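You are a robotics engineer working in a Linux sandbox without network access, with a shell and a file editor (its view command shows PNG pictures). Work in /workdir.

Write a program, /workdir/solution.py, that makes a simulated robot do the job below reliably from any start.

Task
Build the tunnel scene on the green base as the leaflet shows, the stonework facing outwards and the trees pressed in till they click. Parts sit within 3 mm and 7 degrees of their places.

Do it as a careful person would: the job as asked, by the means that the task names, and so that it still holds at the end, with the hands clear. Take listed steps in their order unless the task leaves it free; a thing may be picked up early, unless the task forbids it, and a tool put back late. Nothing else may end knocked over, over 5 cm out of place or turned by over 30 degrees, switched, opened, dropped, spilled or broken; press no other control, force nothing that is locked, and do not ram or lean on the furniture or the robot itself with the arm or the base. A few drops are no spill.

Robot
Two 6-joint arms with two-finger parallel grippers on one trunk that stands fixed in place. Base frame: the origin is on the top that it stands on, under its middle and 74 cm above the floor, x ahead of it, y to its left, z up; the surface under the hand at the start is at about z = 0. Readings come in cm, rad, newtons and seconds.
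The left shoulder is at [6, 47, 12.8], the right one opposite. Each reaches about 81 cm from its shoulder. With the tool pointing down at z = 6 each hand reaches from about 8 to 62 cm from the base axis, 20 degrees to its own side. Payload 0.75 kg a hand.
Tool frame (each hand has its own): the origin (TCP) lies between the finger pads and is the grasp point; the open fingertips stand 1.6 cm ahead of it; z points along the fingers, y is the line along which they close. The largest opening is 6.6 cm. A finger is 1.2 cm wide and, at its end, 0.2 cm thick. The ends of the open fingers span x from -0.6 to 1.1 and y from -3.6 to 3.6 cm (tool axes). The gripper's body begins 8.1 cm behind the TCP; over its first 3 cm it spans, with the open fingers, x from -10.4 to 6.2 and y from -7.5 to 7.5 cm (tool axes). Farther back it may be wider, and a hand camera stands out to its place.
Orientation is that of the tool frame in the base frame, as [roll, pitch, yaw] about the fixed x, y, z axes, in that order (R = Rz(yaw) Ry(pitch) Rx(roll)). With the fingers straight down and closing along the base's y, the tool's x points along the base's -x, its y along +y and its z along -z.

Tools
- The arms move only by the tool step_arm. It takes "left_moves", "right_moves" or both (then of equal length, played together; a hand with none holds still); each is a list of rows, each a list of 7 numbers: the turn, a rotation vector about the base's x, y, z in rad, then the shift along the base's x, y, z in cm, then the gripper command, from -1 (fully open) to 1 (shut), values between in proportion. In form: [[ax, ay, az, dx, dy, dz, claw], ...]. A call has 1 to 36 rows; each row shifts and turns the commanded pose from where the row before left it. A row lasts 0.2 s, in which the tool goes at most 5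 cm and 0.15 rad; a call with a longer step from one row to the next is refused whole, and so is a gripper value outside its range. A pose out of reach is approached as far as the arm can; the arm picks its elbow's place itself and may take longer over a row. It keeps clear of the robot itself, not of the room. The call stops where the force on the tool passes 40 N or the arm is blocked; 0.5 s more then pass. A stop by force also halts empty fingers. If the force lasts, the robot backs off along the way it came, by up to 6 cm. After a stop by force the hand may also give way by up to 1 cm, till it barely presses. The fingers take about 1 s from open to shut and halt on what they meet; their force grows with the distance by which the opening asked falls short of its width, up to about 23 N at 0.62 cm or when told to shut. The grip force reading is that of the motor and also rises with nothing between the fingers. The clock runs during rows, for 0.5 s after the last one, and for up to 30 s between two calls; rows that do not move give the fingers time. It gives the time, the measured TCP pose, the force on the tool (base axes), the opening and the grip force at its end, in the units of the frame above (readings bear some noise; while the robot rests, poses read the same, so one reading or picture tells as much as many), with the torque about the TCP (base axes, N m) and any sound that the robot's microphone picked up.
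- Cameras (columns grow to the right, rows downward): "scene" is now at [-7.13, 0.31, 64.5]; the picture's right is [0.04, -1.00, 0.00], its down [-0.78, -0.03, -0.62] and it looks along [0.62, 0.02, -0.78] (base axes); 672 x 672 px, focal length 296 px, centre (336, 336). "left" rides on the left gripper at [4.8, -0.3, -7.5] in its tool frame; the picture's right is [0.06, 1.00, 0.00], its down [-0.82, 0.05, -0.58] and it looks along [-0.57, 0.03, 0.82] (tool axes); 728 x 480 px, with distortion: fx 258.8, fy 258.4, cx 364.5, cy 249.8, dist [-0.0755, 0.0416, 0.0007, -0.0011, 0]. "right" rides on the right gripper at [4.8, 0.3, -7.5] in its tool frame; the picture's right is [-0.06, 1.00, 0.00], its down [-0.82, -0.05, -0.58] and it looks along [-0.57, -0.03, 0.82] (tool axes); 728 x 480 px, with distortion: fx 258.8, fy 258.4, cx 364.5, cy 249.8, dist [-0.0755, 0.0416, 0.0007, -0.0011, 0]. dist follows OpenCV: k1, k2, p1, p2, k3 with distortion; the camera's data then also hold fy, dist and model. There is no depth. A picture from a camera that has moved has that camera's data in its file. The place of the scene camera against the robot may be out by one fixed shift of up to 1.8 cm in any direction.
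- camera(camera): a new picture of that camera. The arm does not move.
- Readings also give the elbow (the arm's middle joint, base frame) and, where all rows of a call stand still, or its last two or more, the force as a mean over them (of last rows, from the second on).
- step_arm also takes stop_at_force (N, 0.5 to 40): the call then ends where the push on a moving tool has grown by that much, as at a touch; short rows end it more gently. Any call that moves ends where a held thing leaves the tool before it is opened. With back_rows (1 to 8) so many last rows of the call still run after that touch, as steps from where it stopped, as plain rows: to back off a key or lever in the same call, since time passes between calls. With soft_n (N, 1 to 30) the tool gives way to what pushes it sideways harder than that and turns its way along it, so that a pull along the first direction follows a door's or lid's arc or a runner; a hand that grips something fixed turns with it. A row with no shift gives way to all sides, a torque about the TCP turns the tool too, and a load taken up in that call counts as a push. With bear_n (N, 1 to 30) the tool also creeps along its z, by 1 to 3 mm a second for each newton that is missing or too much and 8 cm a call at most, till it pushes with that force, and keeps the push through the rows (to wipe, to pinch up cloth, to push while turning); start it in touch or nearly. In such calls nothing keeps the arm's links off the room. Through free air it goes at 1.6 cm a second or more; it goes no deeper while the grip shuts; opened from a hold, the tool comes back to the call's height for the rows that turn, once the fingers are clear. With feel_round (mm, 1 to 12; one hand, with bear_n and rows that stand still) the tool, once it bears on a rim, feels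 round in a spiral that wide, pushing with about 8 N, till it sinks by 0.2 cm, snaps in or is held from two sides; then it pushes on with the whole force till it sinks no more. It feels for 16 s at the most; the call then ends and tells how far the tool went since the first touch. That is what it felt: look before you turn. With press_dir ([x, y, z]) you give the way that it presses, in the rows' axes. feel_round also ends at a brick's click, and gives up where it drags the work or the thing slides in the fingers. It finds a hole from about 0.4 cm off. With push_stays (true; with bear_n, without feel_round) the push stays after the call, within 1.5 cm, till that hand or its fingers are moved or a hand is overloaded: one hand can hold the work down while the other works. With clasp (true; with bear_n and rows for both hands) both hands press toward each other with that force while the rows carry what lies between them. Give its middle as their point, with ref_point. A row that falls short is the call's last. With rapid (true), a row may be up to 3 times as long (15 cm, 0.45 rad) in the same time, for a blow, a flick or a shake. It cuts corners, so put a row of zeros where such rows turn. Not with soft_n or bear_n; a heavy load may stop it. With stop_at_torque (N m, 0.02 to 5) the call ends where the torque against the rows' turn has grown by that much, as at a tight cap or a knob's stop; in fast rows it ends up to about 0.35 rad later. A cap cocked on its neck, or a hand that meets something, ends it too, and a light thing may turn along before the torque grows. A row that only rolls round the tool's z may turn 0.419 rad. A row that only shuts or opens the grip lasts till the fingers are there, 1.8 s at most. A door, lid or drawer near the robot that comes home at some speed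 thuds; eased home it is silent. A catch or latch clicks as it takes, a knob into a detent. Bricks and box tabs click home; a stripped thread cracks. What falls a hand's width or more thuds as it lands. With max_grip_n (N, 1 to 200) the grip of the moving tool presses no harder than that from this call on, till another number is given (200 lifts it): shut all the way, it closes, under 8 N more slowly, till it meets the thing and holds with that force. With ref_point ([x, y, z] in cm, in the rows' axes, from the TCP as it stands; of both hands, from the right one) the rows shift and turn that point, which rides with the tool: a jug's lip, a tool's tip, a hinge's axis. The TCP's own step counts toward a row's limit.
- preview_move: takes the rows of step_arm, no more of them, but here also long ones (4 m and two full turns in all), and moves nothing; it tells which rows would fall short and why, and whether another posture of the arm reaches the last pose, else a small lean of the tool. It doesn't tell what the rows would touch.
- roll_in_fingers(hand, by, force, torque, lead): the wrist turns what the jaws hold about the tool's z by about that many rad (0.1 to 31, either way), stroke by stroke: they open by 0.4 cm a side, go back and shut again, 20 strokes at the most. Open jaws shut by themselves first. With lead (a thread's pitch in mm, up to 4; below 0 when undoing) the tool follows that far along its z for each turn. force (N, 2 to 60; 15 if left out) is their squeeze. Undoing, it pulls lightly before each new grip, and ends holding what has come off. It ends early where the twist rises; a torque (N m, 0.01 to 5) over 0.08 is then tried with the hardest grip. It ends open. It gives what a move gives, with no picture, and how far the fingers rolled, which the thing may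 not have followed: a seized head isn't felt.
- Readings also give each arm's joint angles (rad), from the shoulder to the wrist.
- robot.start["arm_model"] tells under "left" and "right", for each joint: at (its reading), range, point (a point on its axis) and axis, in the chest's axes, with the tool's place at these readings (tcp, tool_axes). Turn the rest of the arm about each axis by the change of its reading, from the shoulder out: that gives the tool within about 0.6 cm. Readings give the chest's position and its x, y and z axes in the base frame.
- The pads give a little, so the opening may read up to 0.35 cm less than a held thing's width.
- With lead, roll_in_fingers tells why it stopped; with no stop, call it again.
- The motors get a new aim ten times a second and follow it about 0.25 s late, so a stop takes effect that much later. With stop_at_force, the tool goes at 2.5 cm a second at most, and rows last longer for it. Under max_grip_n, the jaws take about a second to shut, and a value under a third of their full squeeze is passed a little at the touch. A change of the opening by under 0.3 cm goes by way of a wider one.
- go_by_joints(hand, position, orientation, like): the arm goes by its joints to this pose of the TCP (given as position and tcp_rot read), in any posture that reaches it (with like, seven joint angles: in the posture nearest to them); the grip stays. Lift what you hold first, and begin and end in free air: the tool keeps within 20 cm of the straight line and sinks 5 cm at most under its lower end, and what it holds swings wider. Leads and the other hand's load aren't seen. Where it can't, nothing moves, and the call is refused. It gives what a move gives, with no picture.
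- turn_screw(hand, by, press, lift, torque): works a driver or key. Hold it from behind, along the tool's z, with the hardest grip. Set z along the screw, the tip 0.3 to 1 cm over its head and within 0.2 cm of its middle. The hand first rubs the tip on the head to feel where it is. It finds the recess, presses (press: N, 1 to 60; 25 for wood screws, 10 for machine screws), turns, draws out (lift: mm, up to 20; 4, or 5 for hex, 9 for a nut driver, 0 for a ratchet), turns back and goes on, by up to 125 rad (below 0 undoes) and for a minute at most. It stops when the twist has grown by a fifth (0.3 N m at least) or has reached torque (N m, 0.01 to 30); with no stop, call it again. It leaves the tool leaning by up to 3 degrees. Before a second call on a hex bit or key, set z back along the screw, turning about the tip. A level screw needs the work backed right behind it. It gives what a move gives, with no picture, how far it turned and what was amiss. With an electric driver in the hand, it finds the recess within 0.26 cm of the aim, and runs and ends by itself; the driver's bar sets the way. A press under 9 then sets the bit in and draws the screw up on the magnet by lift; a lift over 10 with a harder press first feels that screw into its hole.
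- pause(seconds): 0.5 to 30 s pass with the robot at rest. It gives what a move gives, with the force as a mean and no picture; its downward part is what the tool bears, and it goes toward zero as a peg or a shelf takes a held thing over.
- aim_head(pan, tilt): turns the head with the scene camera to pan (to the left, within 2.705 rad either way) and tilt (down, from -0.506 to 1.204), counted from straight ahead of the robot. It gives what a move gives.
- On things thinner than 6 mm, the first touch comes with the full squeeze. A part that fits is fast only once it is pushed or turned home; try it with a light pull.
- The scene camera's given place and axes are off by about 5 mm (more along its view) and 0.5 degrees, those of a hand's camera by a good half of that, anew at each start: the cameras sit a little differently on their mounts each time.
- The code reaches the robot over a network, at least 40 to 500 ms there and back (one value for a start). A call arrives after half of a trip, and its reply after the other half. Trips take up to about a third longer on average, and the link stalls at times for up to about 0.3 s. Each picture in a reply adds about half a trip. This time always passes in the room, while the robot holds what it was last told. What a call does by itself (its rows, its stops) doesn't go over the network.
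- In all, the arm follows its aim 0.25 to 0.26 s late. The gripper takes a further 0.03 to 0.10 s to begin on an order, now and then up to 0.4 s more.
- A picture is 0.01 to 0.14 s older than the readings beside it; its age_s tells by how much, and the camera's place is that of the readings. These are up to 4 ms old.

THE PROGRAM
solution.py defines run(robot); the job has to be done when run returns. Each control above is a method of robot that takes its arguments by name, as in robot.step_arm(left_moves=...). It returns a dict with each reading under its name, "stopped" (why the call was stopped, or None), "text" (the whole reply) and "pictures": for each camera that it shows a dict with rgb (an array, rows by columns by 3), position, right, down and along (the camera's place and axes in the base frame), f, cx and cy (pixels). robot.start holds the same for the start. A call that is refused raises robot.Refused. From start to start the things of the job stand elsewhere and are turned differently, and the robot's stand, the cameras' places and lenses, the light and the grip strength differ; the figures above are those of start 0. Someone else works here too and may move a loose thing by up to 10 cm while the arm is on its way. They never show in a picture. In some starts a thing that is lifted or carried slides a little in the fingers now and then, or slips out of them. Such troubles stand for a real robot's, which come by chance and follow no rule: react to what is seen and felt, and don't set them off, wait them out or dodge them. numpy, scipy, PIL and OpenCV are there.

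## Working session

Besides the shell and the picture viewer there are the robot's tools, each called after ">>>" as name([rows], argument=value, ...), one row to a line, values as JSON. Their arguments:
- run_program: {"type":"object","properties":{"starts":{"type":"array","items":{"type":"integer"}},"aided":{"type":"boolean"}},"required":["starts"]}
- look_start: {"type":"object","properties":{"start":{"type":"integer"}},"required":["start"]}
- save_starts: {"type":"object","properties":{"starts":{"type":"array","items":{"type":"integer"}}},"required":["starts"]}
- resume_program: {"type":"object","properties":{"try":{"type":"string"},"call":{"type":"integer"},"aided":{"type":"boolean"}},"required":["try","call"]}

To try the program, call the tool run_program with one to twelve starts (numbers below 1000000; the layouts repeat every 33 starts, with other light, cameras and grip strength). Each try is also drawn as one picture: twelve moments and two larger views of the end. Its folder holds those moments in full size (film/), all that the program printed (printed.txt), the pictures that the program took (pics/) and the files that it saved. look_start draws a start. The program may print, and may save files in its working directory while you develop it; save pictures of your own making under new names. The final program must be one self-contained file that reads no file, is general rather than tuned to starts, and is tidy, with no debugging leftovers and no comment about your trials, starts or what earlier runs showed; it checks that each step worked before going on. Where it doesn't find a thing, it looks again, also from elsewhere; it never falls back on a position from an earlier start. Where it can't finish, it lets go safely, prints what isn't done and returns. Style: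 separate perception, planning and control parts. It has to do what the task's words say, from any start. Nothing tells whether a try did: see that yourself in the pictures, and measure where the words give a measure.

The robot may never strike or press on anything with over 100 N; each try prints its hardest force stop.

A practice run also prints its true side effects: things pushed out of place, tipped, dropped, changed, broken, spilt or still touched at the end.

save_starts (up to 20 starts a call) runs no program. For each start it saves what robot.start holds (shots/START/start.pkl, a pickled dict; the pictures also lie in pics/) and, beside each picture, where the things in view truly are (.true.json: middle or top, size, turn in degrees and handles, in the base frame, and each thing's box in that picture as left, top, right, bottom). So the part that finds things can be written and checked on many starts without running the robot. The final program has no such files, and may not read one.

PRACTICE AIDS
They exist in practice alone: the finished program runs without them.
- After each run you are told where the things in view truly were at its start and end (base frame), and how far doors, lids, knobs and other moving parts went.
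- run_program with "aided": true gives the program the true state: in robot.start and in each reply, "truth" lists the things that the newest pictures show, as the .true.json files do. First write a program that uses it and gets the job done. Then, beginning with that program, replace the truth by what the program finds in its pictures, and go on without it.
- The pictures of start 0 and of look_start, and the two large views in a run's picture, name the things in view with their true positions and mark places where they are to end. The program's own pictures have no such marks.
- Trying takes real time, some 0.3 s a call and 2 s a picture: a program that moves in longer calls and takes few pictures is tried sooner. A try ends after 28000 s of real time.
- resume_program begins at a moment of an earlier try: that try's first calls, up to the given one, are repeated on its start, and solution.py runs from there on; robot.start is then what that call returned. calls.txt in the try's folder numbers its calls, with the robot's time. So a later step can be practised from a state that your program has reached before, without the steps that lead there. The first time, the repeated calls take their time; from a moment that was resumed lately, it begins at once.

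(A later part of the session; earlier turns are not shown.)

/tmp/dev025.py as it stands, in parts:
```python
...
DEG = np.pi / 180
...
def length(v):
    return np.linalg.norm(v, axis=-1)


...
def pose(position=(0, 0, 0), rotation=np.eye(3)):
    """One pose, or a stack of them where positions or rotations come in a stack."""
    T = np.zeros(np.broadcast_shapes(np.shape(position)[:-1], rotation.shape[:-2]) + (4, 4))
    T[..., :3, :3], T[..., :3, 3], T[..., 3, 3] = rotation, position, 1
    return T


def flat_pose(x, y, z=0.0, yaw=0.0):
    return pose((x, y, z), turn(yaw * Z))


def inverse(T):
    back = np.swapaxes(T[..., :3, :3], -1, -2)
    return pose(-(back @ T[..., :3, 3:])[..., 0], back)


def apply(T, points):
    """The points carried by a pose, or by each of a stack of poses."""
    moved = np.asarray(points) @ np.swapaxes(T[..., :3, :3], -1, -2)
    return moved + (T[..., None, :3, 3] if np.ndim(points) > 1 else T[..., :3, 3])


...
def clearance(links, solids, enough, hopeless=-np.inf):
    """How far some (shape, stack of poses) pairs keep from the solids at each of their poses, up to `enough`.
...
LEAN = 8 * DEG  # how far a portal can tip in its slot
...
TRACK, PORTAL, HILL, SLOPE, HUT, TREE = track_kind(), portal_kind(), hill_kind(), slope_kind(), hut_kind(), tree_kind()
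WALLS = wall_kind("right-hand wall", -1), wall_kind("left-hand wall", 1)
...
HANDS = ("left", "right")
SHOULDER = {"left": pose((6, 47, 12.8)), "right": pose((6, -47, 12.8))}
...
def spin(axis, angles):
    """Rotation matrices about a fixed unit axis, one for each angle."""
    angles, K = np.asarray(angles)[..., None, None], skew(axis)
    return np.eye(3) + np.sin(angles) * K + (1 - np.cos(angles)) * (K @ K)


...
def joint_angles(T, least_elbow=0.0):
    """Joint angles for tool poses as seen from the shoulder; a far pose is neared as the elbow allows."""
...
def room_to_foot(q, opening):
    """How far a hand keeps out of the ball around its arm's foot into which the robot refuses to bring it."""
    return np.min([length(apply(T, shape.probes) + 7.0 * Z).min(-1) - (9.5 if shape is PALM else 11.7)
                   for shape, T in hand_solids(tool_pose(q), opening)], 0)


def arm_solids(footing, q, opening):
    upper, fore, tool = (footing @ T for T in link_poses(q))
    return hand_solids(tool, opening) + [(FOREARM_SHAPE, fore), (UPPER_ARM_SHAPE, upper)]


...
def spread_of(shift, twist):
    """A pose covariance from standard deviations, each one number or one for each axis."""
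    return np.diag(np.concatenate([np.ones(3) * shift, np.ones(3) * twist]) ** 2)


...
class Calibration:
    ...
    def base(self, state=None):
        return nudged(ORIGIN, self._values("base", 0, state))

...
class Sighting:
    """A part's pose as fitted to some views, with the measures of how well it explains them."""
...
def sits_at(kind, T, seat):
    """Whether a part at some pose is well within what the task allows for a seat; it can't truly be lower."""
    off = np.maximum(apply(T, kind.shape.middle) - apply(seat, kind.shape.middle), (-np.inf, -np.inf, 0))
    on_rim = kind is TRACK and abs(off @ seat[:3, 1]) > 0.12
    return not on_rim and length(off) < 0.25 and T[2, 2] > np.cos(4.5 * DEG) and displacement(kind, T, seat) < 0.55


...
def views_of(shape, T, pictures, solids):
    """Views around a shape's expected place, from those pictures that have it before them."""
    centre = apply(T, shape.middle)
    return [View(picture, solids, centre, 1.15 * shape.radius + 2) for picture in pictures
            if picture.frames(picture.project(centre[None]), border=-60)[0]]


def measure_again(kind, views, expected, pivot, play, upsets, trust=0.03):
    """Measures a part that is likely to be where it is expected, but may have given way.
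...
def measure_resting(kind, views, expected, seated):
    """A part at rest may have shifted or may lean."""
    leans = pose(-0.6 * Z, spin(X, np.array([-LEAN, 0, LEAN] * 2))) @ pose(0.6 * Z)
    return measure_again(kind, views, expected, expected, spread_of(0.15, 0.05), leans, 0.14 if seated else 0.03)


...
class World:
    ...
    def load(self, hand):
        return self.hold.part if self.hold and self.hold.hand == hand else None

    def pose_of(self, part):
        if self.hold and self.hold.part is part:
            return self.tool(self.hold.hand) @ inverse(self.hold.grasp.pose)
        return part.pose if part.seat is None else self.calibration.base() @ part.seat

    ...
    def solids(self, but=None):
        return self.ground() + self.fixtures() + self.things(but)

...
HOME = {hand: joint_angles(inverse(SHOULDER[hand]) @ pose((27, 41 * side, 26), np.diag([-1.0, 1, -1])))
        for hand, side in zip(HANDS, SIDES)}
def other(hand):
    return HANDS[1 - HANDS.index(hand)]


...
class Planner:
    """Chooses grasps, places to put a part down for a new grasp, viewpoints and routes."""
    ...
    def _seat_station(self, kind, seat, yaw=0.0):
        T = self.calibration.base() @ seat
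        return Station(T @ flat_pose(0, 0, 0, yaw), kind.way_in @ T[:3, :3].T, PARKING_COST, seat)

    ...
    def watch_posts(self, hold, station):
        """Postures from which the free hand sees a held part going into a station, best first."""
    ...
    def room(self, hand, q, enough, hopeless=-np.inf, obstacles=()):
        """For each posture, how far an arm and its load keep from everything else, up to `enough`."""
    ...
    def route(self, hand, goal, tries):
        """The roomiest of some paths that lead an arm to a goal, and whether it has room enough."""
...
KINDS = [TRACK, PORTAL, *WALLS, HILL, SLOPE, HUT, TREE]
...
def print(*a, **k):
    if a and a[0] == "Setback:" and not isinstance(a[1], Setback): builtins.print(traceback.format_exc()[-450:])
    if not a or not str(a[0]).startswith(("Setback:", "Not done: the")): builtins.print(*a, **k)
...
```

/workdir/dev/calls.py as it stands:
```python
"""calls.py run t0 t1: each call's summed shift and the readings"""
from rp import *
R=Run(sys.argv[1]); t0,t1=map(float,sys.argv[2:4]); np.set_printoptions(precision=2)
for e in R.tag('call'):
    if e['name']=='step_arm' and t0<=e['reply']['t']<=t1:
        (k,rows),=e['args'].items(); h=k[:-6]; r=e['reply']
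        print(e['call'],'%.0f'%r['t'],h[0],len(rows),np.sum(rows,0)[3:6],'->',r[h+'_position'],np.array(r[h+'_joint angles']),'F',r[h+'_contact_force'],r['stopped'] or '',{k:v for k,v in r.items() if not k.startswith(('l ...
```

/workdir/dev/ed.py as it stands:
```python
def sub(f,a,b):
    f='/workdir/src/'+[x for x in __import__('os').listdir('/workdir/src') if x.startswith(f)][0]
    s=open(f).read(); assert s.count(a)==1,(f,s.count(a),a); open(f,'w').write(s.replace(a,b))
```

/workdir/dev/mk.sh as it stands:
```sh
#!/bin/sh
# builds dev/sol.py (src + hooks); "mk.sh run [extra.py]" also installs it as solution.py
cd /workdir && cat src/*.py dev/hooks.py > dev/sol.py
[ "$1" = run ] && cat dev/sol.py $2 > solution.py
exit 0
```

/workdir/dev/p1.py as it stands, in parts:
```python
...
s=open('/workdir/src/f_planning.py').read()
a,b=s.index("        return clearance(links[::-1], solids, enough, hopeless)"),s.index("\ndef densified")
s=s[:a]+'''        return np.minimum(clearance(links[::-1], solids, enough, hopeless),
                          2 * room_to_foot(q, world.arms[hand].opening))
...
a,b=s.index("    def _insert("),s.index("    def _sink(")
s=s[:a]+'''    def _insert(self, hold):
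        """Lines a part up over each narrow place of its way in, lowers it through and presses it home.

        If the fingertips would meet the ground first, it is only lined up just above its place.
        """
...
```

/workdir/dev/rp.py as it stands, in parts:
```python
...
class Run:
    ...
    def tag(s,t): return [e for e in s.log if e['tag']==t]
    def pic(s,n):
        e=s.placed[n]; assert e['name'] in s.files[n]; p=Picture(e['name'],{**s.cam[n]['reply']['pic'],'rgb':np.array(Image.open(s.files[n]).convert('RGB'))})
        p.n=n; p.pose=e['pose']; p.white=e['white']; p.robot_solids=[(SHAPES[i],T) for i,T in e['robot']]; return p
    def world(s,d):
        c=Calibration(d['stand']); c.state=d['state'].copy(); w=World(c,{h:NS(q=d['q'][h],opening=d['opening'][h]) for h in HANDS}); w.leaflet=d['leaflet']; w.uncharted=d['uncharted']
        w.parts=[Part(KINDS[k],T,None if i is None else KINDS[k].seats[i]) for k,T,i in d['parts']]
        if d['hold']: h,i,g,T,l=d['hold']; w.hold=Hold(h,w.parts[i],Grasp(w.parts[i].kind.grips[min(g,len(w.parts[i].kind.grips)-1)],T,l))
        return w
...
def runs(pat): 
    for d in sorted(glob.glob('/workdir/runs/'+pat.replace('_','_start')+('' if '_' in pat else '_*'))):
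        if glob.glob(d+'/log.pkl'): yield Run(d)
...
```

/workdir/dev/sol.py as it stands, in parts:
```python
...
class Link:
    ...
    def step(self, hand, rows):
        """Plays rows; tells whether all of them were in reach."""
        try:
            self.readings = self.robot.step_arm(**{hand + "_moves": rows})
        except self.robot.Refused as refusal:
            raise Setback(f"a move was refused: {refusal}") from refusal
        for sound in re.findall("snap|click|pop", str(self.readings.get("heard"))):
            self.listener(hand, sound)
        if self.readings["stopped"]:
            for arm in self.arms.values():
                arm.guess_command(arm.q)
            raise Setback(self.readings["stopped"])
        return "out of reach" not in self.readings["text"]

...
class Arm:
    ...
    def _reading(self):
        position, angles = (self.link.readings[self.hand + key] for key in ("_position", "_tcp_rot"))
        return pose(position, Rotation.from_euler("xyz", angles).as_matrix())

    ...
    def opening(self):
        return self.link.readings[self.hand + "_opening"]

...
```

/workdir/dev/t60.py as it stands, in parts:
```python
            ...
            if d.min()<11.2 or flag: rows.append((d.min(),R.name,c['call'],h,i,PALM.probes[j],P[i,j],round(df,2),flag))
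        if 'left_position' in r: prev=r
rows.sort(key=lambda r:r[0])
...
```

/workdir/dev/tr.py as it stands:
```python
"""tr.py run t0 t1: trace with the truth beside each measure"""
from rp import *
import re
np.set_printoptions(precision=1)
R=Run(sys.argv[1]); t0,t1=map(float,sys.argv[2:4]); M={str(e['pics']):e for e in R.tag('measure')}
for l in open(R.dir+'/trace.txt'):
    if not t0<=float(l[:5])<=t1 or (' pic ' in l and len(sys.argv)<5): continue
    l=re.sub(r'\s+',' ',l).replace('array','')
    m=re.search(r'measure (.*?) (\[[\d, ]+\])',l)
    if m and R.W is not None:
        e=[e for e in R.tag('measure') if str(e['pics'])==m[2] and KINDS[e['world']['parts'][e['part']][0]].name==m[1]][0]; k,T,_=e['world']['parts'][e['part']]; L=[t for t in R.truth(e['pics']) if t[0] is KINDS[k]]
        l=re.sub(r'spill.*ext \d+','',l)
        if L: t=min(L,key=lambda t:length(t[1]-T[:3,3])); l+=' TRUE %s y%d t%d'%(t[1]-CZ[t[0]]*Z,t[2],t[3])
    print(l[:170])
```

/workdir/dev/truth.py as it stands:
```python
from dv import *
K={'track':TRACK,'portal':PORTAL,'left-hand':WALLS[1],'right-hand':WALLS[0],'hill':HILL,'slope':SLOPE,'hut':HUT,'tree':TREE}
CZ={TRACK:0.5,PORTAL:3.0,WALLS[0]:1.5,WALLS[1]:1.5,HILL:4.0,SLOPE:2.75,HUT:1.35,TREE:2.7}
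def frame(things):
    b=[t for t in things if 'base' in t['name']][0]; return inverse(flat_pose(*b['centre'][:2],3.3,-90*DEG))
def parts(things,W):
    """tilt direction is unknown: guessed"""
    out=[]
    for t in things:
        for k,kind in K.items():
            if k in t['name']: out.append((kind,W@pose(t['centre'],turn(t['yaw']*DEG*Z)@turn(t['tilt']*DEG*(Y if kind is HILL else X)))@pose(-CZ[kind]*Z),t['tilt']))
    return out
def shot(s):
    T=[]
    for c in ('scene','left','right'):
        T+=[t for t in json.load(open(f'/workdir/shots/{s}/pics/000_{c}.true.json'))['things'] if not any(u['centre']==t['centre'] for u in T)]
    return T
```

```bash
cd /workdir/dev && cat rp.py; cat t56.py; ./py t56.py 025_221 portal 300 1400 | cut -c1-150 | head -30; ./py calls.py 025_221 1268 1273 | cut -c100-520; ./py calls.py 025_226 1150 1162 | cut -c1-420
```

```text
"""replay helpers: rebuild pictures and worlds from a run's log"""
from dv import *
from truth import K,CZ,frame
from types import SimpleNamespace as NS
import sol
class Run:
    def __init__(s,name):
        s.dir=name if name.startswith('/') else sorted(glob.glob('/workdir/runs/'+name.replace('_','_start')))[-1]; s.name=s.dir.split('/')[-1].replace('start','')
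        s.log=pickle.load(open(s.dir+'/log.pkl','rb'))
        s.files={int(f.split('/')[-1].split('_')[0]):f for f in glob.glob(s.dir+'/pics/*.png')}
        fs=sorted(glob.glob(s.dir+'/pics/*.png'),key=lambda f:int(f.split('/')[-1].split('_')[0]))[3:]
        s.cam={e['n']:e for e in s.log if e['tag']=='call' and e['name']=='camera'}
        s.files=dict(zip(range(len(s.cam)-len(fs)+1,len(s.cam)+1),fs))
        s.placed={e['n']:e for e in s.log if e['tag']=='placed'}
        tr=s.log[0]['reply'].get('truth'); s.W=frame(tr) if tr else None
    def tag(s,t): return [e for e in s.log if e['tag']==t]
    def pic(s,n):
        e=s.placed[n]; assert e['name'] in s.files[n]; p=Picture(e['name'],{**s.cam[n]['reply']['pic'],'rgb':np.array(Image.open(s.files[n]).convert('RGB'))})
        p.n=n; p.pose=e['pose']; p.white=e['white']; p.robot_solids=[(SHAPES[i],T) for i,T in e['robot']]; return p
    def world(s,d):
        c=Calibration(d['stand']); c.state=d['state'].copy(); w=World(c,{h:NS(q=d['q'][h],opening=d['opening'][h]) for h in HANDS}); w.leaflet=d['leaflet']; w.uncharted=d['uncharted']
        w.parts=[Part(KINDS[k],T,None if i is None else KINDS[k].seats[i]) for k,T,i in d['parts']]
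        if d['hold']: h,i,g,T,l=d['hold']; w.hold=Hold(h,w.parts[i],Grasp(w.parts[i].kind.grips[min(g,len(w.parts[i].kind.grips)-1)],T,l))
        return w
    def truth(s,ns):
        """[(kind, centre in world, yaw in world, tilt)]"""
        out=[]
        for n in ns:
            for t in s.cam[n]['reply'].get('truth',[]):
                for k,kind in K.items():
                    c=apply(s.W,t['centre'])
                    if k in t['name'] and not any(o[0] is kind and length(o[1]-c)<.3 for o in out): out.append((kind,c,t['yaw']+90,t['tilt']))
        return out
    def err(s,kind,T,ns):
        c=apply(T,CZ[kind]*Z); L=[t for t in s.truth(ns) if t[0] is kind]
        if not L: return None
        t=min(L,key=lambda t:length(t[1]-c)); per=360/kind.symmetry; dy=(np.arctan2(T[1,0],T[0,0])/DEG-t[2]+per/2)%per-per/2
        return np.array([*(c-t[1]),dy*(kind is not TREE),np.arccos(T[2,2].clip(-1,1))/DEG-t[3]])
def runs(pat): 
    for d in sorted(glob.glob('/workdir/runs/'+pat.replace('_','_start')+('' if '_' in pat else '_*'))):
        if glob.glob(d+'/log.pkl'): yield Run(d)
def save(ims,cols,f='a'):
    h,w=ims[0].shape[:2]; ims=ims+[0*ims[0]]*(-len(ims)%cols)
    Image.fromarray(np.vstack([np.hstack([cv2.resize(i,(w,h)) for i in ims[k:k+cols]]) for k in range(0,len(ims),cols)])).save(f'/workdir/v/{f}.png')
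"""t56.py run name t0 t1: truth track of things by name (changes only), relative to true base"""
from rp import *
R=Run(sys.argv[1]); last={}
for n,e in R.cam.items():
    if not float(sys.argv[3])<=e['t']<=float(sys.argv[4]): continue
    T=e['reply'].get('truth',[]); b=[t for t in T if 'base' in t['name']]
    if not b: continue
    W=inverse(flat_pose(*b[0]['centre'][:2],3.3,b[0]['yaw']*DEG))
    for t in T:
        if sys.argv[2] in t['name']:
            c=apply(W,t['centre']); key=tuple(np.round(c[:2]/6.8+.0)+np.sign(c[:2].round())); v=(*c.round(2),t['yaw'],t['tilt'])
            if key not in last or abs(np.subtract(v,last[key])*(1,1,1,.03,.05)).max()>.06: print('t%.0f'%e['t'],n,np.array(v)); last[key]=v
t303 47 [-24.5   8.9   2.  -90.    0. ]
t303 47 [ 3.5 -0.1  5.9  0.   1. ]
t310 49 [3.4 0.1 4.3 0.  0. ]
t318 51 [3.4 0.  3.  0.  1. ]
t371 57 [  -3.4    0.     5.7 -180.     0. ]
t376 59 [  -3.4    0.1    4.2 -180.     0. ]
t384 61 [  -3.4    0.     3.  -180.     0. ]
t1062 153 [3.6 0.  3.  0.  2. ]
t1166 169 [3.6 0.  3.  0.  4. ]
t1237 179 [3.9 0.  3.  0.  8. ]
4] F [-3.8, -12.6, -4.9]  {'right hand out of reach, approached as far as the arm can': 'row 14 (row 14: the arm would meet the other arm; short by 1.4 cm and 0.035 rad)', "right joints allow a turn about the tool's z of": [0.0, -2.793]}
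2.04] F [-3.2, -12.6, -5.2]  {'right hand out of reach, approached as far as the arm can': 'row 1 (row 1: the arm would meet the other arm; short by 2.9 cm and 0.017 rad)', "right joints allow a turn about the tool's z of": [0.0, -2.793]}
641 1153 l 15 [ 16.41 -23.6    3.61] -> [41.91, 15.41, 10.37] [ 0.75  0.44  0.    1.37 -0.07  1.31 -0.03] F [-2.3, 3.6, -2.2]  {"left joints allow a turn about the tool's z of": [2.967, -2.967]}
642 1157 r 26 [  1.95  58.62 -12.78] -> [28.33, 15.38, 27.86] [ 1.44  0.77  0.    0.56 -0.87  1.16  2.44] F [1.1, 5.6, 3.2]  {'right hand out of reach, approached as far as the arm can': 'row 18 (row 18: the arm would meet the other arm; short by 3.3 cm and 0.0 rad)', "right joints allow a turn about the tool's z of": [0.524, -5.411]}
643 1162 r 21 [ -1.26 -56.01  -3.59] -> [27.16, -40.77, 25.39] [ 0.29 -0.46  0.    1.93 -0.01  1.66  0.29] F [0.5, -0.3, 0.5]  {"right joints allow a turn about the tool's z of": [2.618, -3.316]}
```

```bash
cd /workdir/dev && for r in 025_228 024_204 024_206 025_219 025_220 025_223 025_225 025_222; do echo == $r; ./py t56.py $r portal 300 2400 | awk '{ if ($0 ~ / 3\. /) print }' | tr -s ' ' | cut -c1-60 | tr '\n' ';'; echo; grep -E "plan (hill|slope|hut|tree)|STRAIGHTEN" ../runs/${r/_/_start}/trace.txt | awk '{printf "%s %s; ", $1, ($2=="plan"?$3:$2)}'; echo; done; cat t57.py
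```

```text
== 025_228
t398 57 [3.4 0. 3. 0. 0. ];t409 59 [3.3 0. 3. 0. 1. ];t469 67 [ -3.5 0. 3. 180. 1. ];t480 69 [ -3.2 0. 3. 180. 3. ];t636 91 [ -3.2 0. 3. -180. 3. ];t679 95 [ -3.2 0. 3. 180. 3. ];t882 123 [ -2.9 0. 3. 180. 8. ];t1038 144 [ -3.6 0. 3. 180. 2. ];
820 hill; 871 hill; 906 hill; 940 hill; 1007 STRAIGHTEN; 1060 hill; 1166 slope; 1261 slope; 1376 hut; 1460 tree; 1540 tree; 1602 tree; 
== 024_204
t360 51 [3.4 0. 3. 0. 0. ];t429 61 [ -3.4 0. 3. 180. 0. ];t429 62 [ -3.4 0. 3. -180. 0. ];t442 63 [ -3.3 0. 3. -180. 2. ];t866 117 [ -3.3 0. 3. 180. 3. ];t910 121 [ -2.9 0. 3. -180. 8. ];t1137 147 [2.9 0. 3. 0. 8. ];t1300 166 [3.4 0. 3. 0. 0. ];t1338 169 [ -3.6 0. 3. -180. 2. ];t1961 247 [ -3.6 0. 3. 180. 2. ];t2038 255 [ -3.6 -0.1 3. 180. 2. ];
789 hill; 853 hill; 897 hill; 933 hill; 1016 hill; 1090 hill; 1125 hill; 1163 hill; 1264 STRAIGHTEN; 1304 STRAIGHTEN; 1362 hill; 1486 slope; 1509 slope; 1585 slope; 1685 slope; 1792 hut; 1901 tree; 1973 tree; 2050 tree; 
== 024_206
t361 55 [3.4 0. 3. 0. 1. ];t372 57 [3.6 0. 3. 0. 3. ];t414 61 [3.9 0. 3. 0. 8. ];t437 65 [ -3.4 0. 3. -180. 0. ];t448 67 [ -2.9 0. 3. -180. 8. ];t497 72 [ -3.6 0. 3. -180. 2. ];t617 89 [ -3.6 0. 3. 180. 2. ];t707 101 [ -3.5 0. 3. 180. 2. ];t782 111 [ -3.6 0. 3. -180. 2. ];t1329 185 [ -3.6 0. 3. 180. 2. ];t1484 203 [ -3.6 0. 3. -180. 2. ];
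462 STRAIGHTEN; 519 STRAIGHTEN; 974 hill; 1080 slope; 1171 slope; 1262 hut; 1353 tree; 1429 tree; 1495 tree; 
== 025_219
t360 53 [3.3 0. 3. 0. 0. ];t371 55 [3.4 0. 3. 0. 0. ];t434 63 [ -3.5 -0.1 3. -180. 0. ];t446 65 [ -3.4 0. 3. -180. 0. ];t860 119 [ -3.9 0. 3. -180. 8. ];
806 hill; 916 STRAIGHTEN; 970 slope; 1056 slope; 1154 hut; 1252 tree; 1330 tree; 1398 tree; 
== 025_220
t347 55 [3.4 0. 3. 0. 0. ];t357 57 [3.9 0. 3. 0. 8. ];t402 62 [3.4 0. 3. 0. 0. ];t461 70 [ -3.4 0. 3. -180. 0. ];t472 72 [ -3.3 0. 3. -180. 2. ];t689 102 [ -3.4 0. 3. 180. 0. ];t886 126 [3.9 0. 3. 0. 8. ];t971 137 [3.4 0. 3. 0. 0. ];t1349 187 [3.3 0. 3. 0. 0. ];
369 STRAIGHTEN; 808 hill; 938 STRAIGHTEN; 995 slope; 1078 slope; 1169 hut; 1254 tree; 1301 tree; 1390 tree; 1466 tree; 
== 025_223
t417 57 [3.5 0. 3. 0. 1. ];t417 58 [3.4 0. 3. 0. 1. ];t502 67 [ -3.5 0. 3. -180. 1. ];t515 69 [ -3.9 0. 3. -180. 8. ];t565 74 [ -3.4 0. 3. -180. 0. ];t634 84 [ -3.4 0. 3. 180. 0. ];t879 114 [ -3.4 0. 3. -180. 0. ];t1119 138 [ -3.9 0. 3. 180. 8. ];t1274 159 [ -3.4 0. 3. 180. 0. ];
532 STRAIGHTEN; 1029 hill; 1109 hill; 1151 hill; 1246 STRAIGHTEN; 1301 slope; 1409 slope; 1547 hut; 1635 tree; 1744 tree; 1814 tree; 1894 tree; 
== 025_225
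t358 55 [3.5 0. 3. 0. 1. ];t369 57 [3.6 0. 3. 0. 3. ];t438 67 [ -3.4 0. 3. -180. 1. ];t570 85 [3.9 0. 3. 0. 8. ];t797 118 [3.4 0. 3. 0. 0. ];t960 142 [ -3.9 0. 3. -180. 8. ];t1508 217 [ 3.4 -0.1 3. 0. 0. ];
768 STRAIGHTEN; 898 hill; 995 STRAIGHTEN; 1047 slope; 1128 slope; 1227 hut; 1239 hut; 1317 tree; 1385 tree; 1448 tree; 
== 025_222
t391 55 [3.4 0. 3. 0. 0. ];t403 57 [3.9 0. 3. 0. 8. ];t503 65 [3.3 0. 3. 0. 0. ];t565 73 [ -3.4 0. 3. -180. 0. ];t636 81 [ -3.5 0. 3. -180. 0. ];
417 STRAIGHTEN; 464 STRAIGHTEN; 953 hill; 1040 hill; 1150 slope; 1222 slope; 1323 slope; 1436 hut; 1525 tree; 1596 tree; 1656 tree; 
"""straighten events: tip path relative to the portal's seat plane, truth before/after"""
from rp import *
np.set_printoptions(precision=2,floatmode='fixed',sign=' ')
def true_portal(R,n,x):
    T=R.cam[n]['reply'].get('truth',[]); b=[t for t in T if 'base' in t['name']]
    if not b: return None
    W=inverse(flat_pose(*b[0]['centre'][:2],3.3,b[0]['yaw']*DEG))
    c=[(apply(W,t['centre'])[0].round(1),t['tilt']) for t in T if 'portal' in t['name'] and abs(apply(W,t['centre'])[0]-x)<1.5]
    return c and '%.1f/%d'%c[0]
for R in runs(sys.argv[1]):
    for i,e in enumerate(R.log):
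        if e['tag']!='straighten': continue
        w=R.world(e['world']); p=[p for p in w.loose_parts(PORTAL) if abs(p.pose[0,3])<5][0]; x=p.pose[0,3]; sg=np.sign(p.pose[0,2]); out=[]; n0=[k for k in R.cam if R.cam[k]['t']<=e['t']][-1]
        for f in R.log[i+1:]:
            if f['tag']=='placed': w=R.world(f['world']); n=f['n']
            if f['tag']=='measure': break
            if f['tag']=='follow':
                for q in (f['goal'],f['end']):
                    tool=inverse(w.calibration.base())@w.calibration.tool(f['hand'],q); c=np.vstack([apply(tool,FINGERS[s].hulls[0].points) for s in SIDES]); c=c[np.argsort(c[:,2])[:8]]
                    d=(sg*(c[:,0]-3.4*np.sign(x))).min()-.3
                    if d<.9 and c[:,2].max()<7: out.append('%.2f'%d+(' (y%.1f z%.1f..%.1f tilt %.0f)'%(c[:,1].mean(),c[:,2].min(),c[:,2].max(),np.arccos(-tool[2,2])/DEG))*(q is f['end']))
        print(R.name,'t%.0f'%e['t'],'x %.1f lean %.1f'%(x,p.pose[0,2]/DEG),true_portal(R,n0,x),out,'->',true_portal(R,n,x))
```

```bash
cd /workdir/dev && cat > t72.py <<'E'
from rp import *
rows=[]
for pat in ('024','025'):
  for R in runs(pat):
    for e in R.tag('measure'):
        k,T,seat=e['world']['parts'][e['part']]
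        if KINDS[k] is not PORTAL or e['world']['hold'] or not e['result'] or abs(T[0,3])>5: continue
        tr=[t for n in e['pics'] for t in R.cam[n]['reply'].get('truth',[])]; b=[t for t in tr if 'base' in t['name']]
        if not b: continue
        W=inverse(flat_pose(*b[0]['centre'][:2],3.3,b[0]['yaw']*DEG)); x=3.4*np.sign(T[0,3])
        c=[(apply(W,t['centre'])[0]-x,t['tilt']) for t in tr if 'portal' in t['name'] and abs(apply(W,t['centre'])[0]-x)<1.5]
        if not c: continue
        w=R.world(e['world']); P=inverse(w.calibration.base())@e['result']['pose']
        rows.append((c[0][1],c[0][0]*np.sign(x),P[0,2]/DEG*np.sign(x),(apply(P,3*Z)[0]-x)*np.sign(x),seat is not None))
rows=np.array(rows)
for seated in (0,1):
  for t in range(10):
    r=rows[(rows[:,0]==t)&(rows[:,4]==seated)]
    if len(r): builtins.print('seated',seated,'tilt',t,len(r),'|lean| pct',np.percentile(abs(r[:,2]),[0,10,50,90,100]),'|off|',np.percentile(abs(r[:,3]),[0,50,100]))
E
./py t72.py
```

```text
seated 0 tilt 0 47 |lean| pct [0.013 0.054 0.326 0.655 0.764] |off| [0.002 0.035 0.075]
seated 0 tilt 1 1 |lean| pct [1.385 1.385 1.385 1.385 1.385] |off| [0.076 0.076 0.076]
seated 0 tilt 2 11 |lean| pct [0.929 1.068 1.335 1.571 2.507] |off| [0.076 0.124 0.211]
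seated 0 tilt 3 6 |lean| pct [1.849 1.901 2.215 2.74  3.094] |off| [0.101 0.157 0.254]
seated 0 tilt 4 2 |lean| pct [2.634 2.864 3.781 4.699 4.928] |off| [0.22  0.294 0.369]
seated 0 tilt 8 31 |lean| pct [ 0.226  7.23   8.244 10.354 11.695] |off| [0.032 0.465 0.626]
seated 1 tilt 0 323 |lean| pct [0.    0.036 0.19  0.393 4.717] |off| [0.    0.013 0.247]
seated 1 tilt 2 25 |lean| pct [0.364 0.585 1.036 1.389 1.433] |off| [0.045 0.096 0.145]
seated 1 tilt 3 9 |lean| pct [0.929 1.008 1.262 1.75  1.756] |off| [0.073 0.122 0.181]
seated 1 tilt 4 4 |lean| pct [0.956 1.107 2.669 4.36  4.567] |off| [0.043 0.122 0.246]
seated 1 tilt 8 12 |lean| pct [5.545 6.205 8.441 9.267 9.383] |off| [0.215 0.441 0.548]
```

```bash
cd /workdir/dev && sed -i 's/^        rows.append(\(.*\))$/        rows.append(\1)\n        if rows[-1][0]>=4 and abs(rows[-1][2])<6 or rows[-1][0]<2 and abs(rows[-1][2])>1.5: builtins.print(R.name,"t%.0f"%e["t"],e["pics"],np.array(rows[-1]),"agr %.2f ext %d"%(e["result"]["agreement"],e["result"]["extent"]))/' t72.py && ./py t72.py | grep -v pct
```

```text
024_204 t1010 [135, 136] [ 8.    -0.5   -0.226  0.032  0.   ] agr 0.49 ext 351
024_208 t988 [153, 154] [ 0.     0.    -3.874 -0.247  1.   ] agr 0.70 ext 125
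024_208 t1147 [177, 178] [ 0.    -0.1    3.227 -0.058  1.   ] agr 0.70 ext 117
024_214 t806 [119, 120] [ 4.     0.2    0.956 -0.043  1.   ] agr 0.65 ext 155
024_214 t822 [121, 122] [4.    0.2   4.928 0.369 0.   ] agr 0.71 ext 122
024_216 t471 [75, 76] [4.    0.3   4.567 0.246 1.   ] agr 0.70 ext 260
024_216 t484 [77, 78] [4.    0.3   2.634 0.22  0.   ] agr 0.63 ext 299
025_221 t1174 [171, 172] [4.    0.2   1.461 0.15  1.   ] agr 0.54 ext 133
025_223 t1231 [154, 155] [8.    0.5   5.545 0.548 1.   ] agr 0.61 ext 168
025_225 t460 [71, 72] [4.    0.2   3.877 0.094 1.   ] agr 0.68 ext 165
025_226 t1339 [201, 202] [ 0.    -0.1   -4.717 -0.193  1.   ] agr 0.67 ext 102
```

```bash
cd /workdir/dev && ./py tr.py 024_204 980 1020 | cut -c1-200 | grep -E "portal|pic|inspect|EXAM"; cat v1.py; ./py v1.py 024_204 135 136
```

```text
 984 inspect 
 994 measure portal [133, 134] agr 0.61 sup 0.73  [ 0.01 -0.01 -0.05 -0.07 -0.05 0.27]  TRUE [3.4 0.  0. ] y90 t0
 994 measure portal [133, 134] agr 0.56 sup 0.65  [ 0.14 0.03 -0.12 0.14 6.73 0.18]  TRUE [3.4 0.  0. ] y90 t0
 994 EXAMINE portal 
 1010 measure portal [135, 136] agr 0.49 sup 0.52  [-0.05 0.02 -0.02 -0.28 0.23 -0.07]  TRUE [-2.9  0.   0. ] y-90 t8
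"""v1.py run pic [pic...]: fitted outline in the measure that used that picture"""
from rp import *
R=Run(sys.argv[1]); ims=[]
for n in map(int,sys.argv[2:]):
    e=[e for e in R.tag('measure') if n in e['pics']][0]; w=R.world(e['world']); part=w.parts[e['part']]; sh=part.kind.shape; T=e['result']['pose'] if e['result'] else w.pose_of(part)
    for k in e['pics']:
        p=R.pic(k); ims+=[show(p,it,apply(T,sh.middle),sh.radius*1.15,330,solids=w.solids(but=part),gam=.65) for it in ([],[(sh,T)])]
save(ims,4)
```

View /workdir/v/a.png

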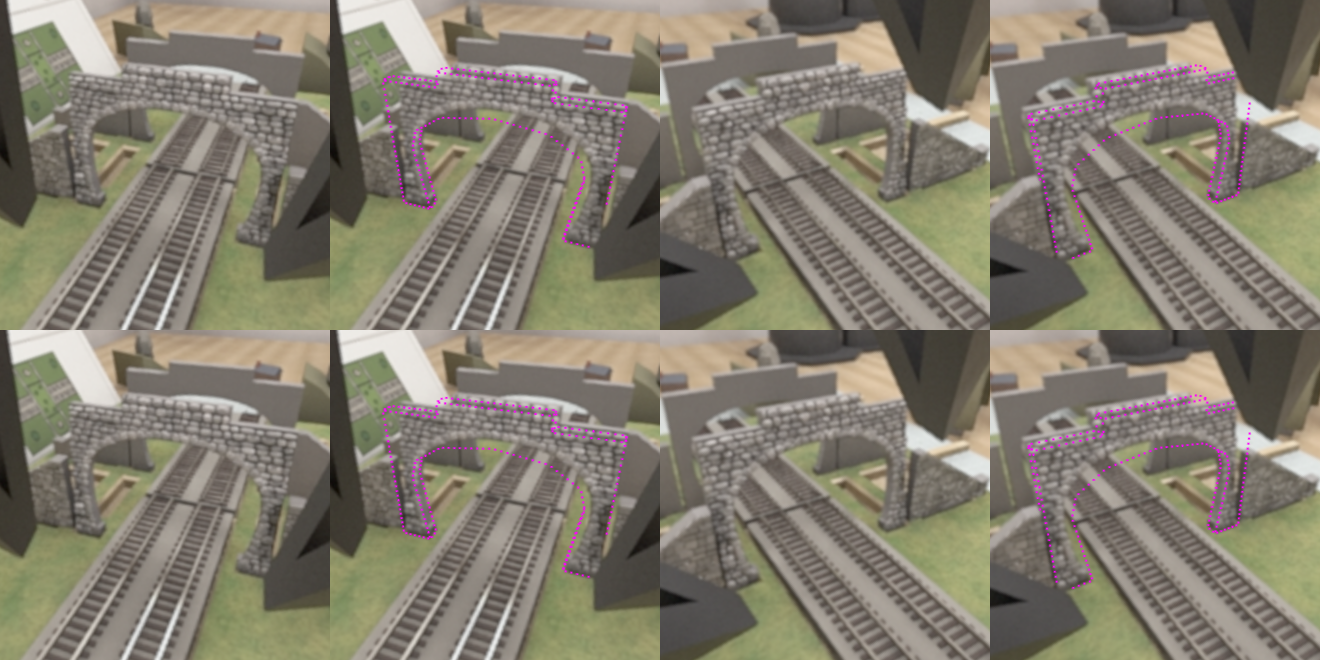

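```bash
cd /workdir/dev && cat > t73.py <<'E'
"""firm vs moved quality for portals at seats"""
from rp import *
rows=[]; got=[]
old=sol.Sighting.__init__
def init(s,*a,**k): old(s,*a,**k); got.append(s)
sol.Sighting.__init__=init
for pat in sys.argv[2:]:
  for R in runs(pat):
    for e in R.tag('measure'):
        k,T,seat=e['world']['parts'][e['part']]
        if KINDS[k] is not PORTAL or e['world']['hold'] or not e['result'] or abs(T[0,3])>5: continue
        tr=[t for n in e['pics'] for t in R.cam[n]['reply'].get('truth',[])]; b=[t for t in tr if 'base' in t['name']]
        if not b: continue
        W=inverse(flat_pose(*b[0]['centre'][:2],3.3,b[0]['yaw']*DEG)); x=3.4*np.sign(T[0,3])
        c=[(apply(W,t['centre'])[0]-x,t['tilt']) for t in tr if 'portal' in t['name'] and abs(apply(W,t['centre'])[0]-x)<1.5]
        if not c: continue
        try: pics=[R.pic(n) for n in e['pics']]
        except Exception: continue
        w=R.world(e['world']); part=w.parts[e['part']]; S=w.calibration.base()@PORTAL.seats[int(x<0)]
        if not sits_at(PORTAL,T,S): continue
        views=views_of(PORTAL.shape,T,pics,w.solids(but=part)); got.clear(); measure_resting(PORTAL,views,T,True)
        firm=got[0]; moved=max(got[1:],key=lambda s:s.quality)
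        mode=0 if seat is not None else 1 if pics[0].name==pics[1].name else 2
        hill=any(p.kind is HILL and abs(w.pose_of(p)[:2,3]).max()<1 for p in w.parts)
        rows.append((R.name,e['t'],mode,hill,c[0][1],c[0][0]*np.sign(x),firm.quality,moved.quality,sits_at(PORTAL,firm.pose,S),sits_at(PORTAL,moved.pose,S),firm.pose[0,2]/DEG*np.sign(x),moved.pose[0,2]/DEG*np.sign(x),firm.extent))
pickle.dump(rows,open(sys.argv[1],'wb'))
E
(./py t73.py /tmp/p1.pkl 024 020 021 022 & ./py t73.py /tmp/p2.pkl 025 017 018 019; wait); cat > t74.py <<'E'
import pickle,numpy as np
np.set_printoptions(precision=2,suppress=True,linewidth=200)
rows=pickle.load(open('/tmp/p1.pkl','rb'))+pickle.load(open('/tmp/p2.pkl','rb'))
A=np.array([r[1:] for r in rows],float)
for mode in (0,1,2):
  for hill in (0,1):
    B=A[(A[:,1]==mode)&(A[:,2]==hill)]
    ok=B[B[:,3]<=3]; bad=B[B[:,3]>=6]
    fa=ok[ok[:,8]==0]
    print('mode',mode,'hill',hill,'ok',len(ok),'false-alarm gaps',np.sort(fa[:,6]-fa[:,5])[::-1][:14],'n',len(fa)); print('     bad',len(bad),np.sort((bad[:,6]-bad[:,5])*(1-bad[:,8])))
E
./py t74.py
```

```text
mode 0 hill 0 ok 294 false-alarm gaps [0.14 0.11 0.1  0.1  0.09 0.09 0.08 0.06 0.06 0.06 0.05 0.05 0.04 0.04] n 22
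     bad 12 [0.12 0.18 0.23 0.29 0.3  0.33 0.36 0.36 0.37 0.37 0.43 0.51]
mode 0 hill 1 ok 366 false-alarm gaps [0.18 0.16 0.16 0.15 0.14 0.14 0.13 0.13 0.12 0.12 0.11 0.11 0.11 0.1 ] n 137
     bad 8 [0.19 0.2  0.25 0.29 0.34 0.36 0.44 0.54]
mode 1 hill 0 ok 28 false-alarm gaps [] n 0
     bad 16 [0.13 0.19 0.19 0.21 0.21 0.24 0.27 0.28 0.33 0.35 0.37 0.39 0.45 0.47 0.59 0.79]
mode 1 hill 1 ok 12 false-alarm gaps [] n 0
     bad 9 [0.26 0.28 0.28 0.31 0.33 0.37 0.41 0.45 0.52]
mode 2 hill 0 ok 77 false-alarm gaps [] n 0
     bad 14 [0.27 0.28 0.4  0.42 0.42 0.44 0.46 0.52 0.53 0.57 0.58 0.62 0.63 0.68]
mode 2 hill 1 ok 0 false-alarm gaps [] n 0
     bad 0 []
```

```bash
cd /workdir/dev && cat > t75.py <<'E'
"""firm vs moved quality for other parts at seats"""
from rp import *
rows=[]; got=[]
old=sol.Sighting.__init__
def init(s,*a,**k): old(s,*a,**k); got.append(s)
sol.Sighting.__init__=init
for pat in sys.argv[2:]:
  for R in runs(pat):
    for j,e in enumerate(R.tag('measure')):
        k,T,seat=e['world']['parts'][e['part']]; kind=KINDS[k]
        if kind is PORTAL or e['world']['hold'] or not e['result']: continue
        if seat is not None and (pat<'024' or j%2): continue
        w=R.world(e['world']); part=w.parts[e['part']]
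        S=[s for s in kind.seats if sits_at(kind,T,w.calibration.base()@s)]
        if not S: continue
        tr=[t for n in e['pics'] for t in R.cam[n]['reply'].get('truth',[])]; b=[t for t in tr if 'base' in t['name']]
        if not b: continue
        W=inverse(flat_pose(*b[0]['centre'][:2],3.3,b[0]['yaw']*DEG))
        c=sorted((length(apply(W,t['centre'])-apply(S[0],CZ[kind]*Z)),t['tilt']) for t in tr if kind.name in t['name'])
        if not c or c[0][0]>3: continue
        try: pics=[R.pic(n) for n in e['pics']]
        except Exception: continue
        S=w.calibration.base()@S[0]
        views=views_of(kind.shape,T,pics,w.solids(but=part)); got.clear(); measure_resting(kind,views,T,True)
        firm=got[0]; moved=max(got[1:],key=lambda s:s.quality)
        mode=0 if seat is not None else 3 if len(pics)<2 else 1 if pics[0].name==pics[1].name else 2
        rows.append((R.name,e['t'],mode,k,c[0][1],c[0][0],firm.quality,moved.quality,sits_at(kind,firm.pose,S),sits_at(kind,moved.pose,S),firm.extent))
pickle.dump(rows,open(sys.argv[1],'wb'))
E
(./py t75.py /tmp/q1.pkl 024 020 021 022 & ./py t75.py /tmp/q2.pkl 025 017 018 019; wait); cat > t76.py <<'E'
import pickle,numpy as np
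np.set_printoptions(precision=2,suppress=True,linewidth=200)
rows=pickle.load(open('/tmp/q1.pkl','rb'))+pickle.load(open('/tmp/q2.pkl','rb'))
A=np.array([r[1:] for r in rows],float)
for mode in (0,1,2,3):
  for k,name in enumerate('track portal wallR wallL hill slope hut tree'.split()):
    B=A[(A[:,1]==mode)&(A[:,2]==k)]
    if not len(B): continue
    good=(B[:,3]<=3)&(B[:,4]<.25); ok=B[good]; bad=B[~good]
    fa=ok[ok[:,8]==0]
    print('mode',mode,name,'ok',len(ok),'firm false',int((ok[:,7]==0).sum()),'false-alarm gaps',np.sort(fa[:,6]-fa[:,5])[::-1][:8],'n',len(fa),'| bad',[(round(b[4],2),int(b[3]),round(b[6]-b[5],2),int(b[7]),int(b[8])) for b in bad.tolist()][:6])
E
./py t76.py
```

```text
mode 0 track ok 210 firm false 0 false-alarm gaps [0.08 0.05 0.05 0.05 0.04 0.04 0.03 0.03] n 51 | bad []
mode 0 wallR ok 159 firm false 0 false-alarm gaps [0.16 0.14 0.12 0.1  0.09 0.08 0.08 0.06] n 20 | bad []
mode 0 wallL ok 147 firm false 0 false-alarm gaps [0.18 0.17 0.17 0.16 0.16 0.15 0.14 0.12] n 28 | bad []
mode 0 hill ok 48 firm false 0 false-alarm gaps [] n 0 | bad []
mode 0 slope ok 45 firm false 0 false-alarm gaps [0.07] n 1 | bad []
mode 0 hut ok 20 firm false 0 false-alarm gaps [] n 0 | bad []
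mode 0 tree ok 30 firm false 0 false-alarm gaps [] n 0 | bad []
mode 1 track ok 0 firm false 0 false-alarm gaps [] n 0 | bad [(0.68, 4, 0.15, 1, 0), (0.29, 3, 0.03, 0, 0), (0.29, 3, 0.08, 0, 0)]
mode 1 wallR ok 4 firm false 0 false-alarm gaps [] n 0 | bad []
mode 1 wallL ok 13 firm false 0 false-alarm gaps [0.06] n 1 | bad []
mode 1 slope ok 4 firm false 0 false-alarm gaps [] n 0 | bad []
mode 1 tree ok 7 firm false 0 false-alarm gaps [] n 0 | bad []
mode 2 track ok 68 firm false 0 false-alarm gaps [-0.02 -0.02 -0.03] n 3 | bad [(0.29, 3, 0.06, 0, 0), (0.29, 3, 0.01, 0, 0)]
mode 2 wallR ok 89 firm false 0 false-alarm gaps [ 0.12  0.12  0.11  0.07  0.02 -0.04] n 6 | bad []
mode 2 wallL ok 91 firm false 0 false-alarm gaps [ 0.1   0.03 -0.03] n 3 | bad []
mode 2 hill ok 43 firm false 0 false-alarm gaps [] n 0 | bad []
mode 2 slope ok 87 firm false 0 false-alarm gaps [] n 0 | bad []
mode 2 hut ok 44 firm false 0 false-alarm gaps [] n 0 | bad []
mode 2 tree ok 138 firm false 0 false-alarm gaps [] n 0 | bad []
mode 3 tree ok 7 firm false 0 false-alarm gaps [] n 0 | bad []
```

```bash
cd /workdir/dev && cat > t77.py <<'E'
"""arm-arm: my clearance where the robot refused, and the least where it didn't"""
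from rp import *
names='f+ f- palm fore upper'.split()
def qof(r,h): return joint_angles(inverse(SHOULDER[h])@pose(r[h+'_position'],Rotation.from_euler('xyz',r[h+'_tcp_rot']).as_matrix()))
def table(r):
    A,B=([(s,T) for s,T in arm_solids(SHOULDER[h],qof(r,h),r[h+'_opening'])] for h in HANDS)
    return np.array([[clearance([(a,Ta[None])],[(b,Tb)],12)[0] for b,Tb in B] for a,Ta in A])
free=[]
for pat in sys.argv[1:]:
  for R in runs(pat):
    for e in R.log:
        if e['tag']=='call' and e['name']=='step_arm':
            r=e['reply']; msg=[v for k,v in r.items() if 'out of reach' in k]
            if msg:
                M=table(r); i,j=np.unravel_index(M.argmin(),M.shape)
                builtins.print(R.name,'t%.0f'%e['t'],msg[0][:75],'| L',names[i],'R',names[j],'%.1f'%M.min())
                if 'other arm' in msg[0]: builtins.print(M[:4,:4].round(1).tolist())
            elif len(list(e['args'].values())[0])>9 and length(np.subtract(r['left_position'],r['right_position']))<32:
                free.append(table(r))
free=np.array(free); builtins.print(len(free)); builtins.print(free.min(0)); builtins.print(np.percentile(free.min((1,2)),[0,1,5,10,25,50]))
E
./py t77.py 017 018 019 020 021 022 024 025
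```

```text
017_133 t701 row 17 (row 17: the arm would meet the other arm; short by 1.5 cm and 0.0 r | L palm R fore 0.2
[[4.4, 12.0, 3.5, 7.4], [5.7, 12.0, 3.9, 7.4], [8.2, 12.0, 2.7, 0.2], [12.0, 12.0, 12.0, 7.8]]
017_133 t1760 row 3 (row 3: the arm would meet the robot's body; short by 0.3 cm and 0.0  | L f+ R f+ 12.0
017_133 t1762 row 2 (row 2: the arm would meet the robot's body; short by 0.3 cm and 0.0  | L f+ R f+ 12.0
017_133 t1763 row 1 (row 1: the arm would meet the robot's body; short by 0.3 cm and 0.01 | L f+ R f+ 12.0
017_133 t1764 row 1 (row 1: the arm would meet the robot's body; short by 0.4 cm and 0.01 | L f+ R f+ 12.0
017_133 t1765 row 1 (row 1: the arm would meet the robot's body; short by 0.4 cm and 0.01 | L f+ R f+ 12.0
017_133 t1766 row 1 (row 1: the arm would meet the robot's body; short by 0.4 cm and 0.01 | L f+ R f+ 12.0
017_133 t1768 row 1 (row 1: the arm would meet the robot's body; short by 0.4 cm and 0.01 | L f+ R f+ 12.0
017_133 t1769 row 1 (row 1: the arm would meet the robot's body; short by 0.4 cm and 0.01 | L f+ R f+ 12.0
017_139 t1580 row 2 (row 2: the arm would meet the robot's body; short by 0.4 cm and 0.0  | L f+ R f+ 12.0
017_139 t1581 row 3 (row 3: the arm would meet the robot's body; short by 0.5 cm and 0.0  | L f+ R f+ 12.0
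017_139 t1583 row 3 (row 3: the arm would meet the robot's body; short by 0.4 cm and 0.0  | L f+ R f+ 12.0
017_139 t1602 row 1 (row 1: joint 5 at its end (1 is at the shoulder); short by 0.6 cm an | L f+ R f+ 12.0
017_139 t1633 row 2 (row 2: the arm would meet the robot's body; short by 0.6 cm and 0.0  | L f+ R f+ 12.0
017_139 t1634 row 3 (row 3: the arm would meet the robot's body; short by 0.4 cm and 0.0  | L f+ R f+ 12.0
017_139 t1635 row 3 (row 3: the arm would meet the robot's body; short by 0.4 cm and 0.0  | L f+ R f+ 12.0
017_139 t1687 row 6 (row 6: the arm would meet the robot's body; short by 1.1 cm and 0.01 | L f+ R f+ 12.0
017_139 t1701 row 3 (row 3: the arm would meet the robot's body; short by 1.2 cm and 0.0  | L f+ R f+ 12.0
017_139 t1703 row 2 (row 2: the arm would meet the robot's body; short by 0.3 cm and 0.0  | L f+ R f+ 12.0
017_139 t1704 row 1 (row 1: the arm would meet the robot's body; short by 1.8 cm and 0.05 | L f+ R f+ 12.0
017_139 t1704 row 1 (row 1: the arm would meet the robot's body; short by 0.6 cm and 0.01 | L f+ R f+ 12.0
017_139 t1705 row 1 (row 1: the arm would meet the robot's body; short by 0.8 cm and 0.01 | L f+ R f+ 12.0
017_139 t1706 row 1 (row 1: the arm would meet the robot's body; short by 0.8 cm and 0.01 | L f+ R f+ 12.0
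017_139 t1707 row 1 (row 1: the arm would meet the robot's body; short by 0.8 cm and 0.01 | L f+ R f+ 12.0
017_139 t1708 row 1 (row 1: the arm would meet the robot's body; short by 0.8 cm and 0.01 | L f+ R f+ 12.0
017_139 t1708 row 1 (row 1: the arm would meet the robot's body; short by 0.8 cm and 0.01 | L f+ R f+ 12.0
020_165 t1309 row 16 (row 16: the arm would meet the other arm; short by 2.7 cm and 0.052 | L fore R f+ 1.6
[[12.0, 12.0, 12.0, 12.0], [12.0, 7.4, 12.0, 12.0], [3.4, 4.8, 6.9, 12.0], [1.6, 6.1, 5.2, 12.0]]
020_175 t1587 row 5 (row 5: the arm would meet the robot's body; short by 0.3 cm and 0.0  | L f+ R f+ 12.0
025_221 t1267 row 14 (row 14: the arm would meet the other arm; short by 1.4 cm and 0.035 | L fore R f+ 1.5
[[8.9, 10.5, 12.0, 12.0], [7.2, 5.1, 12.0, 12.0], [2.1, 3.2, 3.2, 11.1], [1.5, 7.3, 3.4, 11.7]]
025_221 t1271 row 1 (row 1: the arm would meet the other arm; short by 2.9 cm and 0.017 r | L fore R f+ 1.4
[[9.2, 10.4, 12.0, 12.0], [7.3, 5.0, 12.0, 12.0], [2.3, 3.3, 3.2, 11.3], [1.4, 7.1, 3.3, 11.8]]
025_226 t1153 row 18 (row 18: the arm would meet the other arm; short by 3.3 cm and 0.0 r | L fore R f+ 1.8
[[12.0, 12.0, 12.0, 12.0], [12.0, 6.9, 12.0, 12.0], [4.9, 5.5, 8.1, 12.0], [1.8, 6.0, 5.1, 12.0]]
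1738
[[ 3.067  2.452  2.398  4.939 10.458]
 [ 2.217  2.175  1.047  4.842 12.   ]
 [ 1.466  0.813  0.851  1.728  7.939]
 [ 4.774  5.478  2.659  5.538 11.033]
 [ 8.509 12.     4.93   5.768 12.   ]]
[0.813 1.732 2.303 2.615 3.189 4.193]
```

```bash
cd /workdir/dev && cat > e32.py <<'E'
from ed import sub
sub('e', '''    """A part at rest may have shifted or may lean."""
    leans = pose(-0.6 * Z, spin(X, np.array([-LEAN, 0, LEAN] * 2))) @ pose(0.6 * Z)
    return measure_again(kind, views, expected, expected, spread_of(0.15, 0.05), leans, 0.14 if seated else 0.03)
''', '''    """A part at rest may have shifted or may lean. A seated one is less likely to, and a seated wall least."""
    leans = pose(-0.6 * Z, spin(X, np.array([-LEAN, 0, LEAN] * 2))) @ pose(0.6 * Z)
    trust = (0.14 if kind in WALLS else 0.08) if seated else 0.03
    return measure_again(kind, views, expected, expected, spread_of(0.15, 0.05), leans, trust)
''')
sub('f', '''        """For each posture, how far an arm and its load keep from everything else, up to `enough`."""
        world, hold = self.world, self.world.hold
''', '''        """For each posture, how far an arm and its load keep from everything else, up to `enough`.

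        The robot guards itself by its readings, so the room that those leave counts as well.
        """
        world, hold = self.world, self.world.hold
''')
sub('f', '''        return np.minimum(clearance(links[::-1], solids, enough, hopeless),
                          2 * room_to_foot(q, world.arms[hand].opening))
''', '''        opening, mate = world.arms[hand].opening, world.arms[other(hand)]
        as_read = arm_solids(SHOULDER[hand], q, opening)[:4], arm_solids(SHOULDER[other(hand)], mate.q, mate.opening)
        return np.min([clearance(links[::-1], solids, enough, hopeless), clearance(*as_read, enough, hopeless),
                       2 * room_to_foot(q, opening)], 0)
''')
E
./py e32.py && ./mk.sh run && cat > t78.py <<'E'
"""watch posts + routes offline with the present planner"""
from rp import *
import time
n=bad=0; t0=time.time(); rooms=[]
for R in runs(sys.argv[1]):
    for e in R.tag('measure')[::1]:
        if not e['world']['hold']: continue
        w=R.world(e['world']); h=w.hold; P=Planner(w); T=w.pose_of(h.part)
        S=[s for s in h.part.kind.seats if length((w.calibration.base()@s-T)[:2,3])<1.5]
        if not S: continue
        st=P._seat_station(h.part.kind,S[0])
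        if T[2,3]<st.pose[2,3]+st.way_in[0][2]-.6: continue
        st=replace(st,pose=pose(st.pose[:3,3],T[:3,:3]))
        o=other(h.hand); w.arms[o].q=HOME[o]; ok=False
        for k,q in enumerate(P.watch_posts(h,st)[:8]):
            path,free=P.route(o,q,7)
            if free: ok=True; rooms.append((k,P.room(o,path,3).min())); break
        n+=1; bad+=not ok
        if not ok: builtins.print(R.name,e['t'],h.part.kind.name)
builtins.print(n,bad,(time.time()-t0)/n,np.percentile(rooms,[0,5,25,50,75,95,100],axis=0).T)
E
./py t78.py 025
```

```text
192 0 0.30708639075358707 [[0.    0.    0.    0.    0.    0.45  2.   ]
 [0.885 1.387 2.362 2.65  3.    3.    3.   ]]
```

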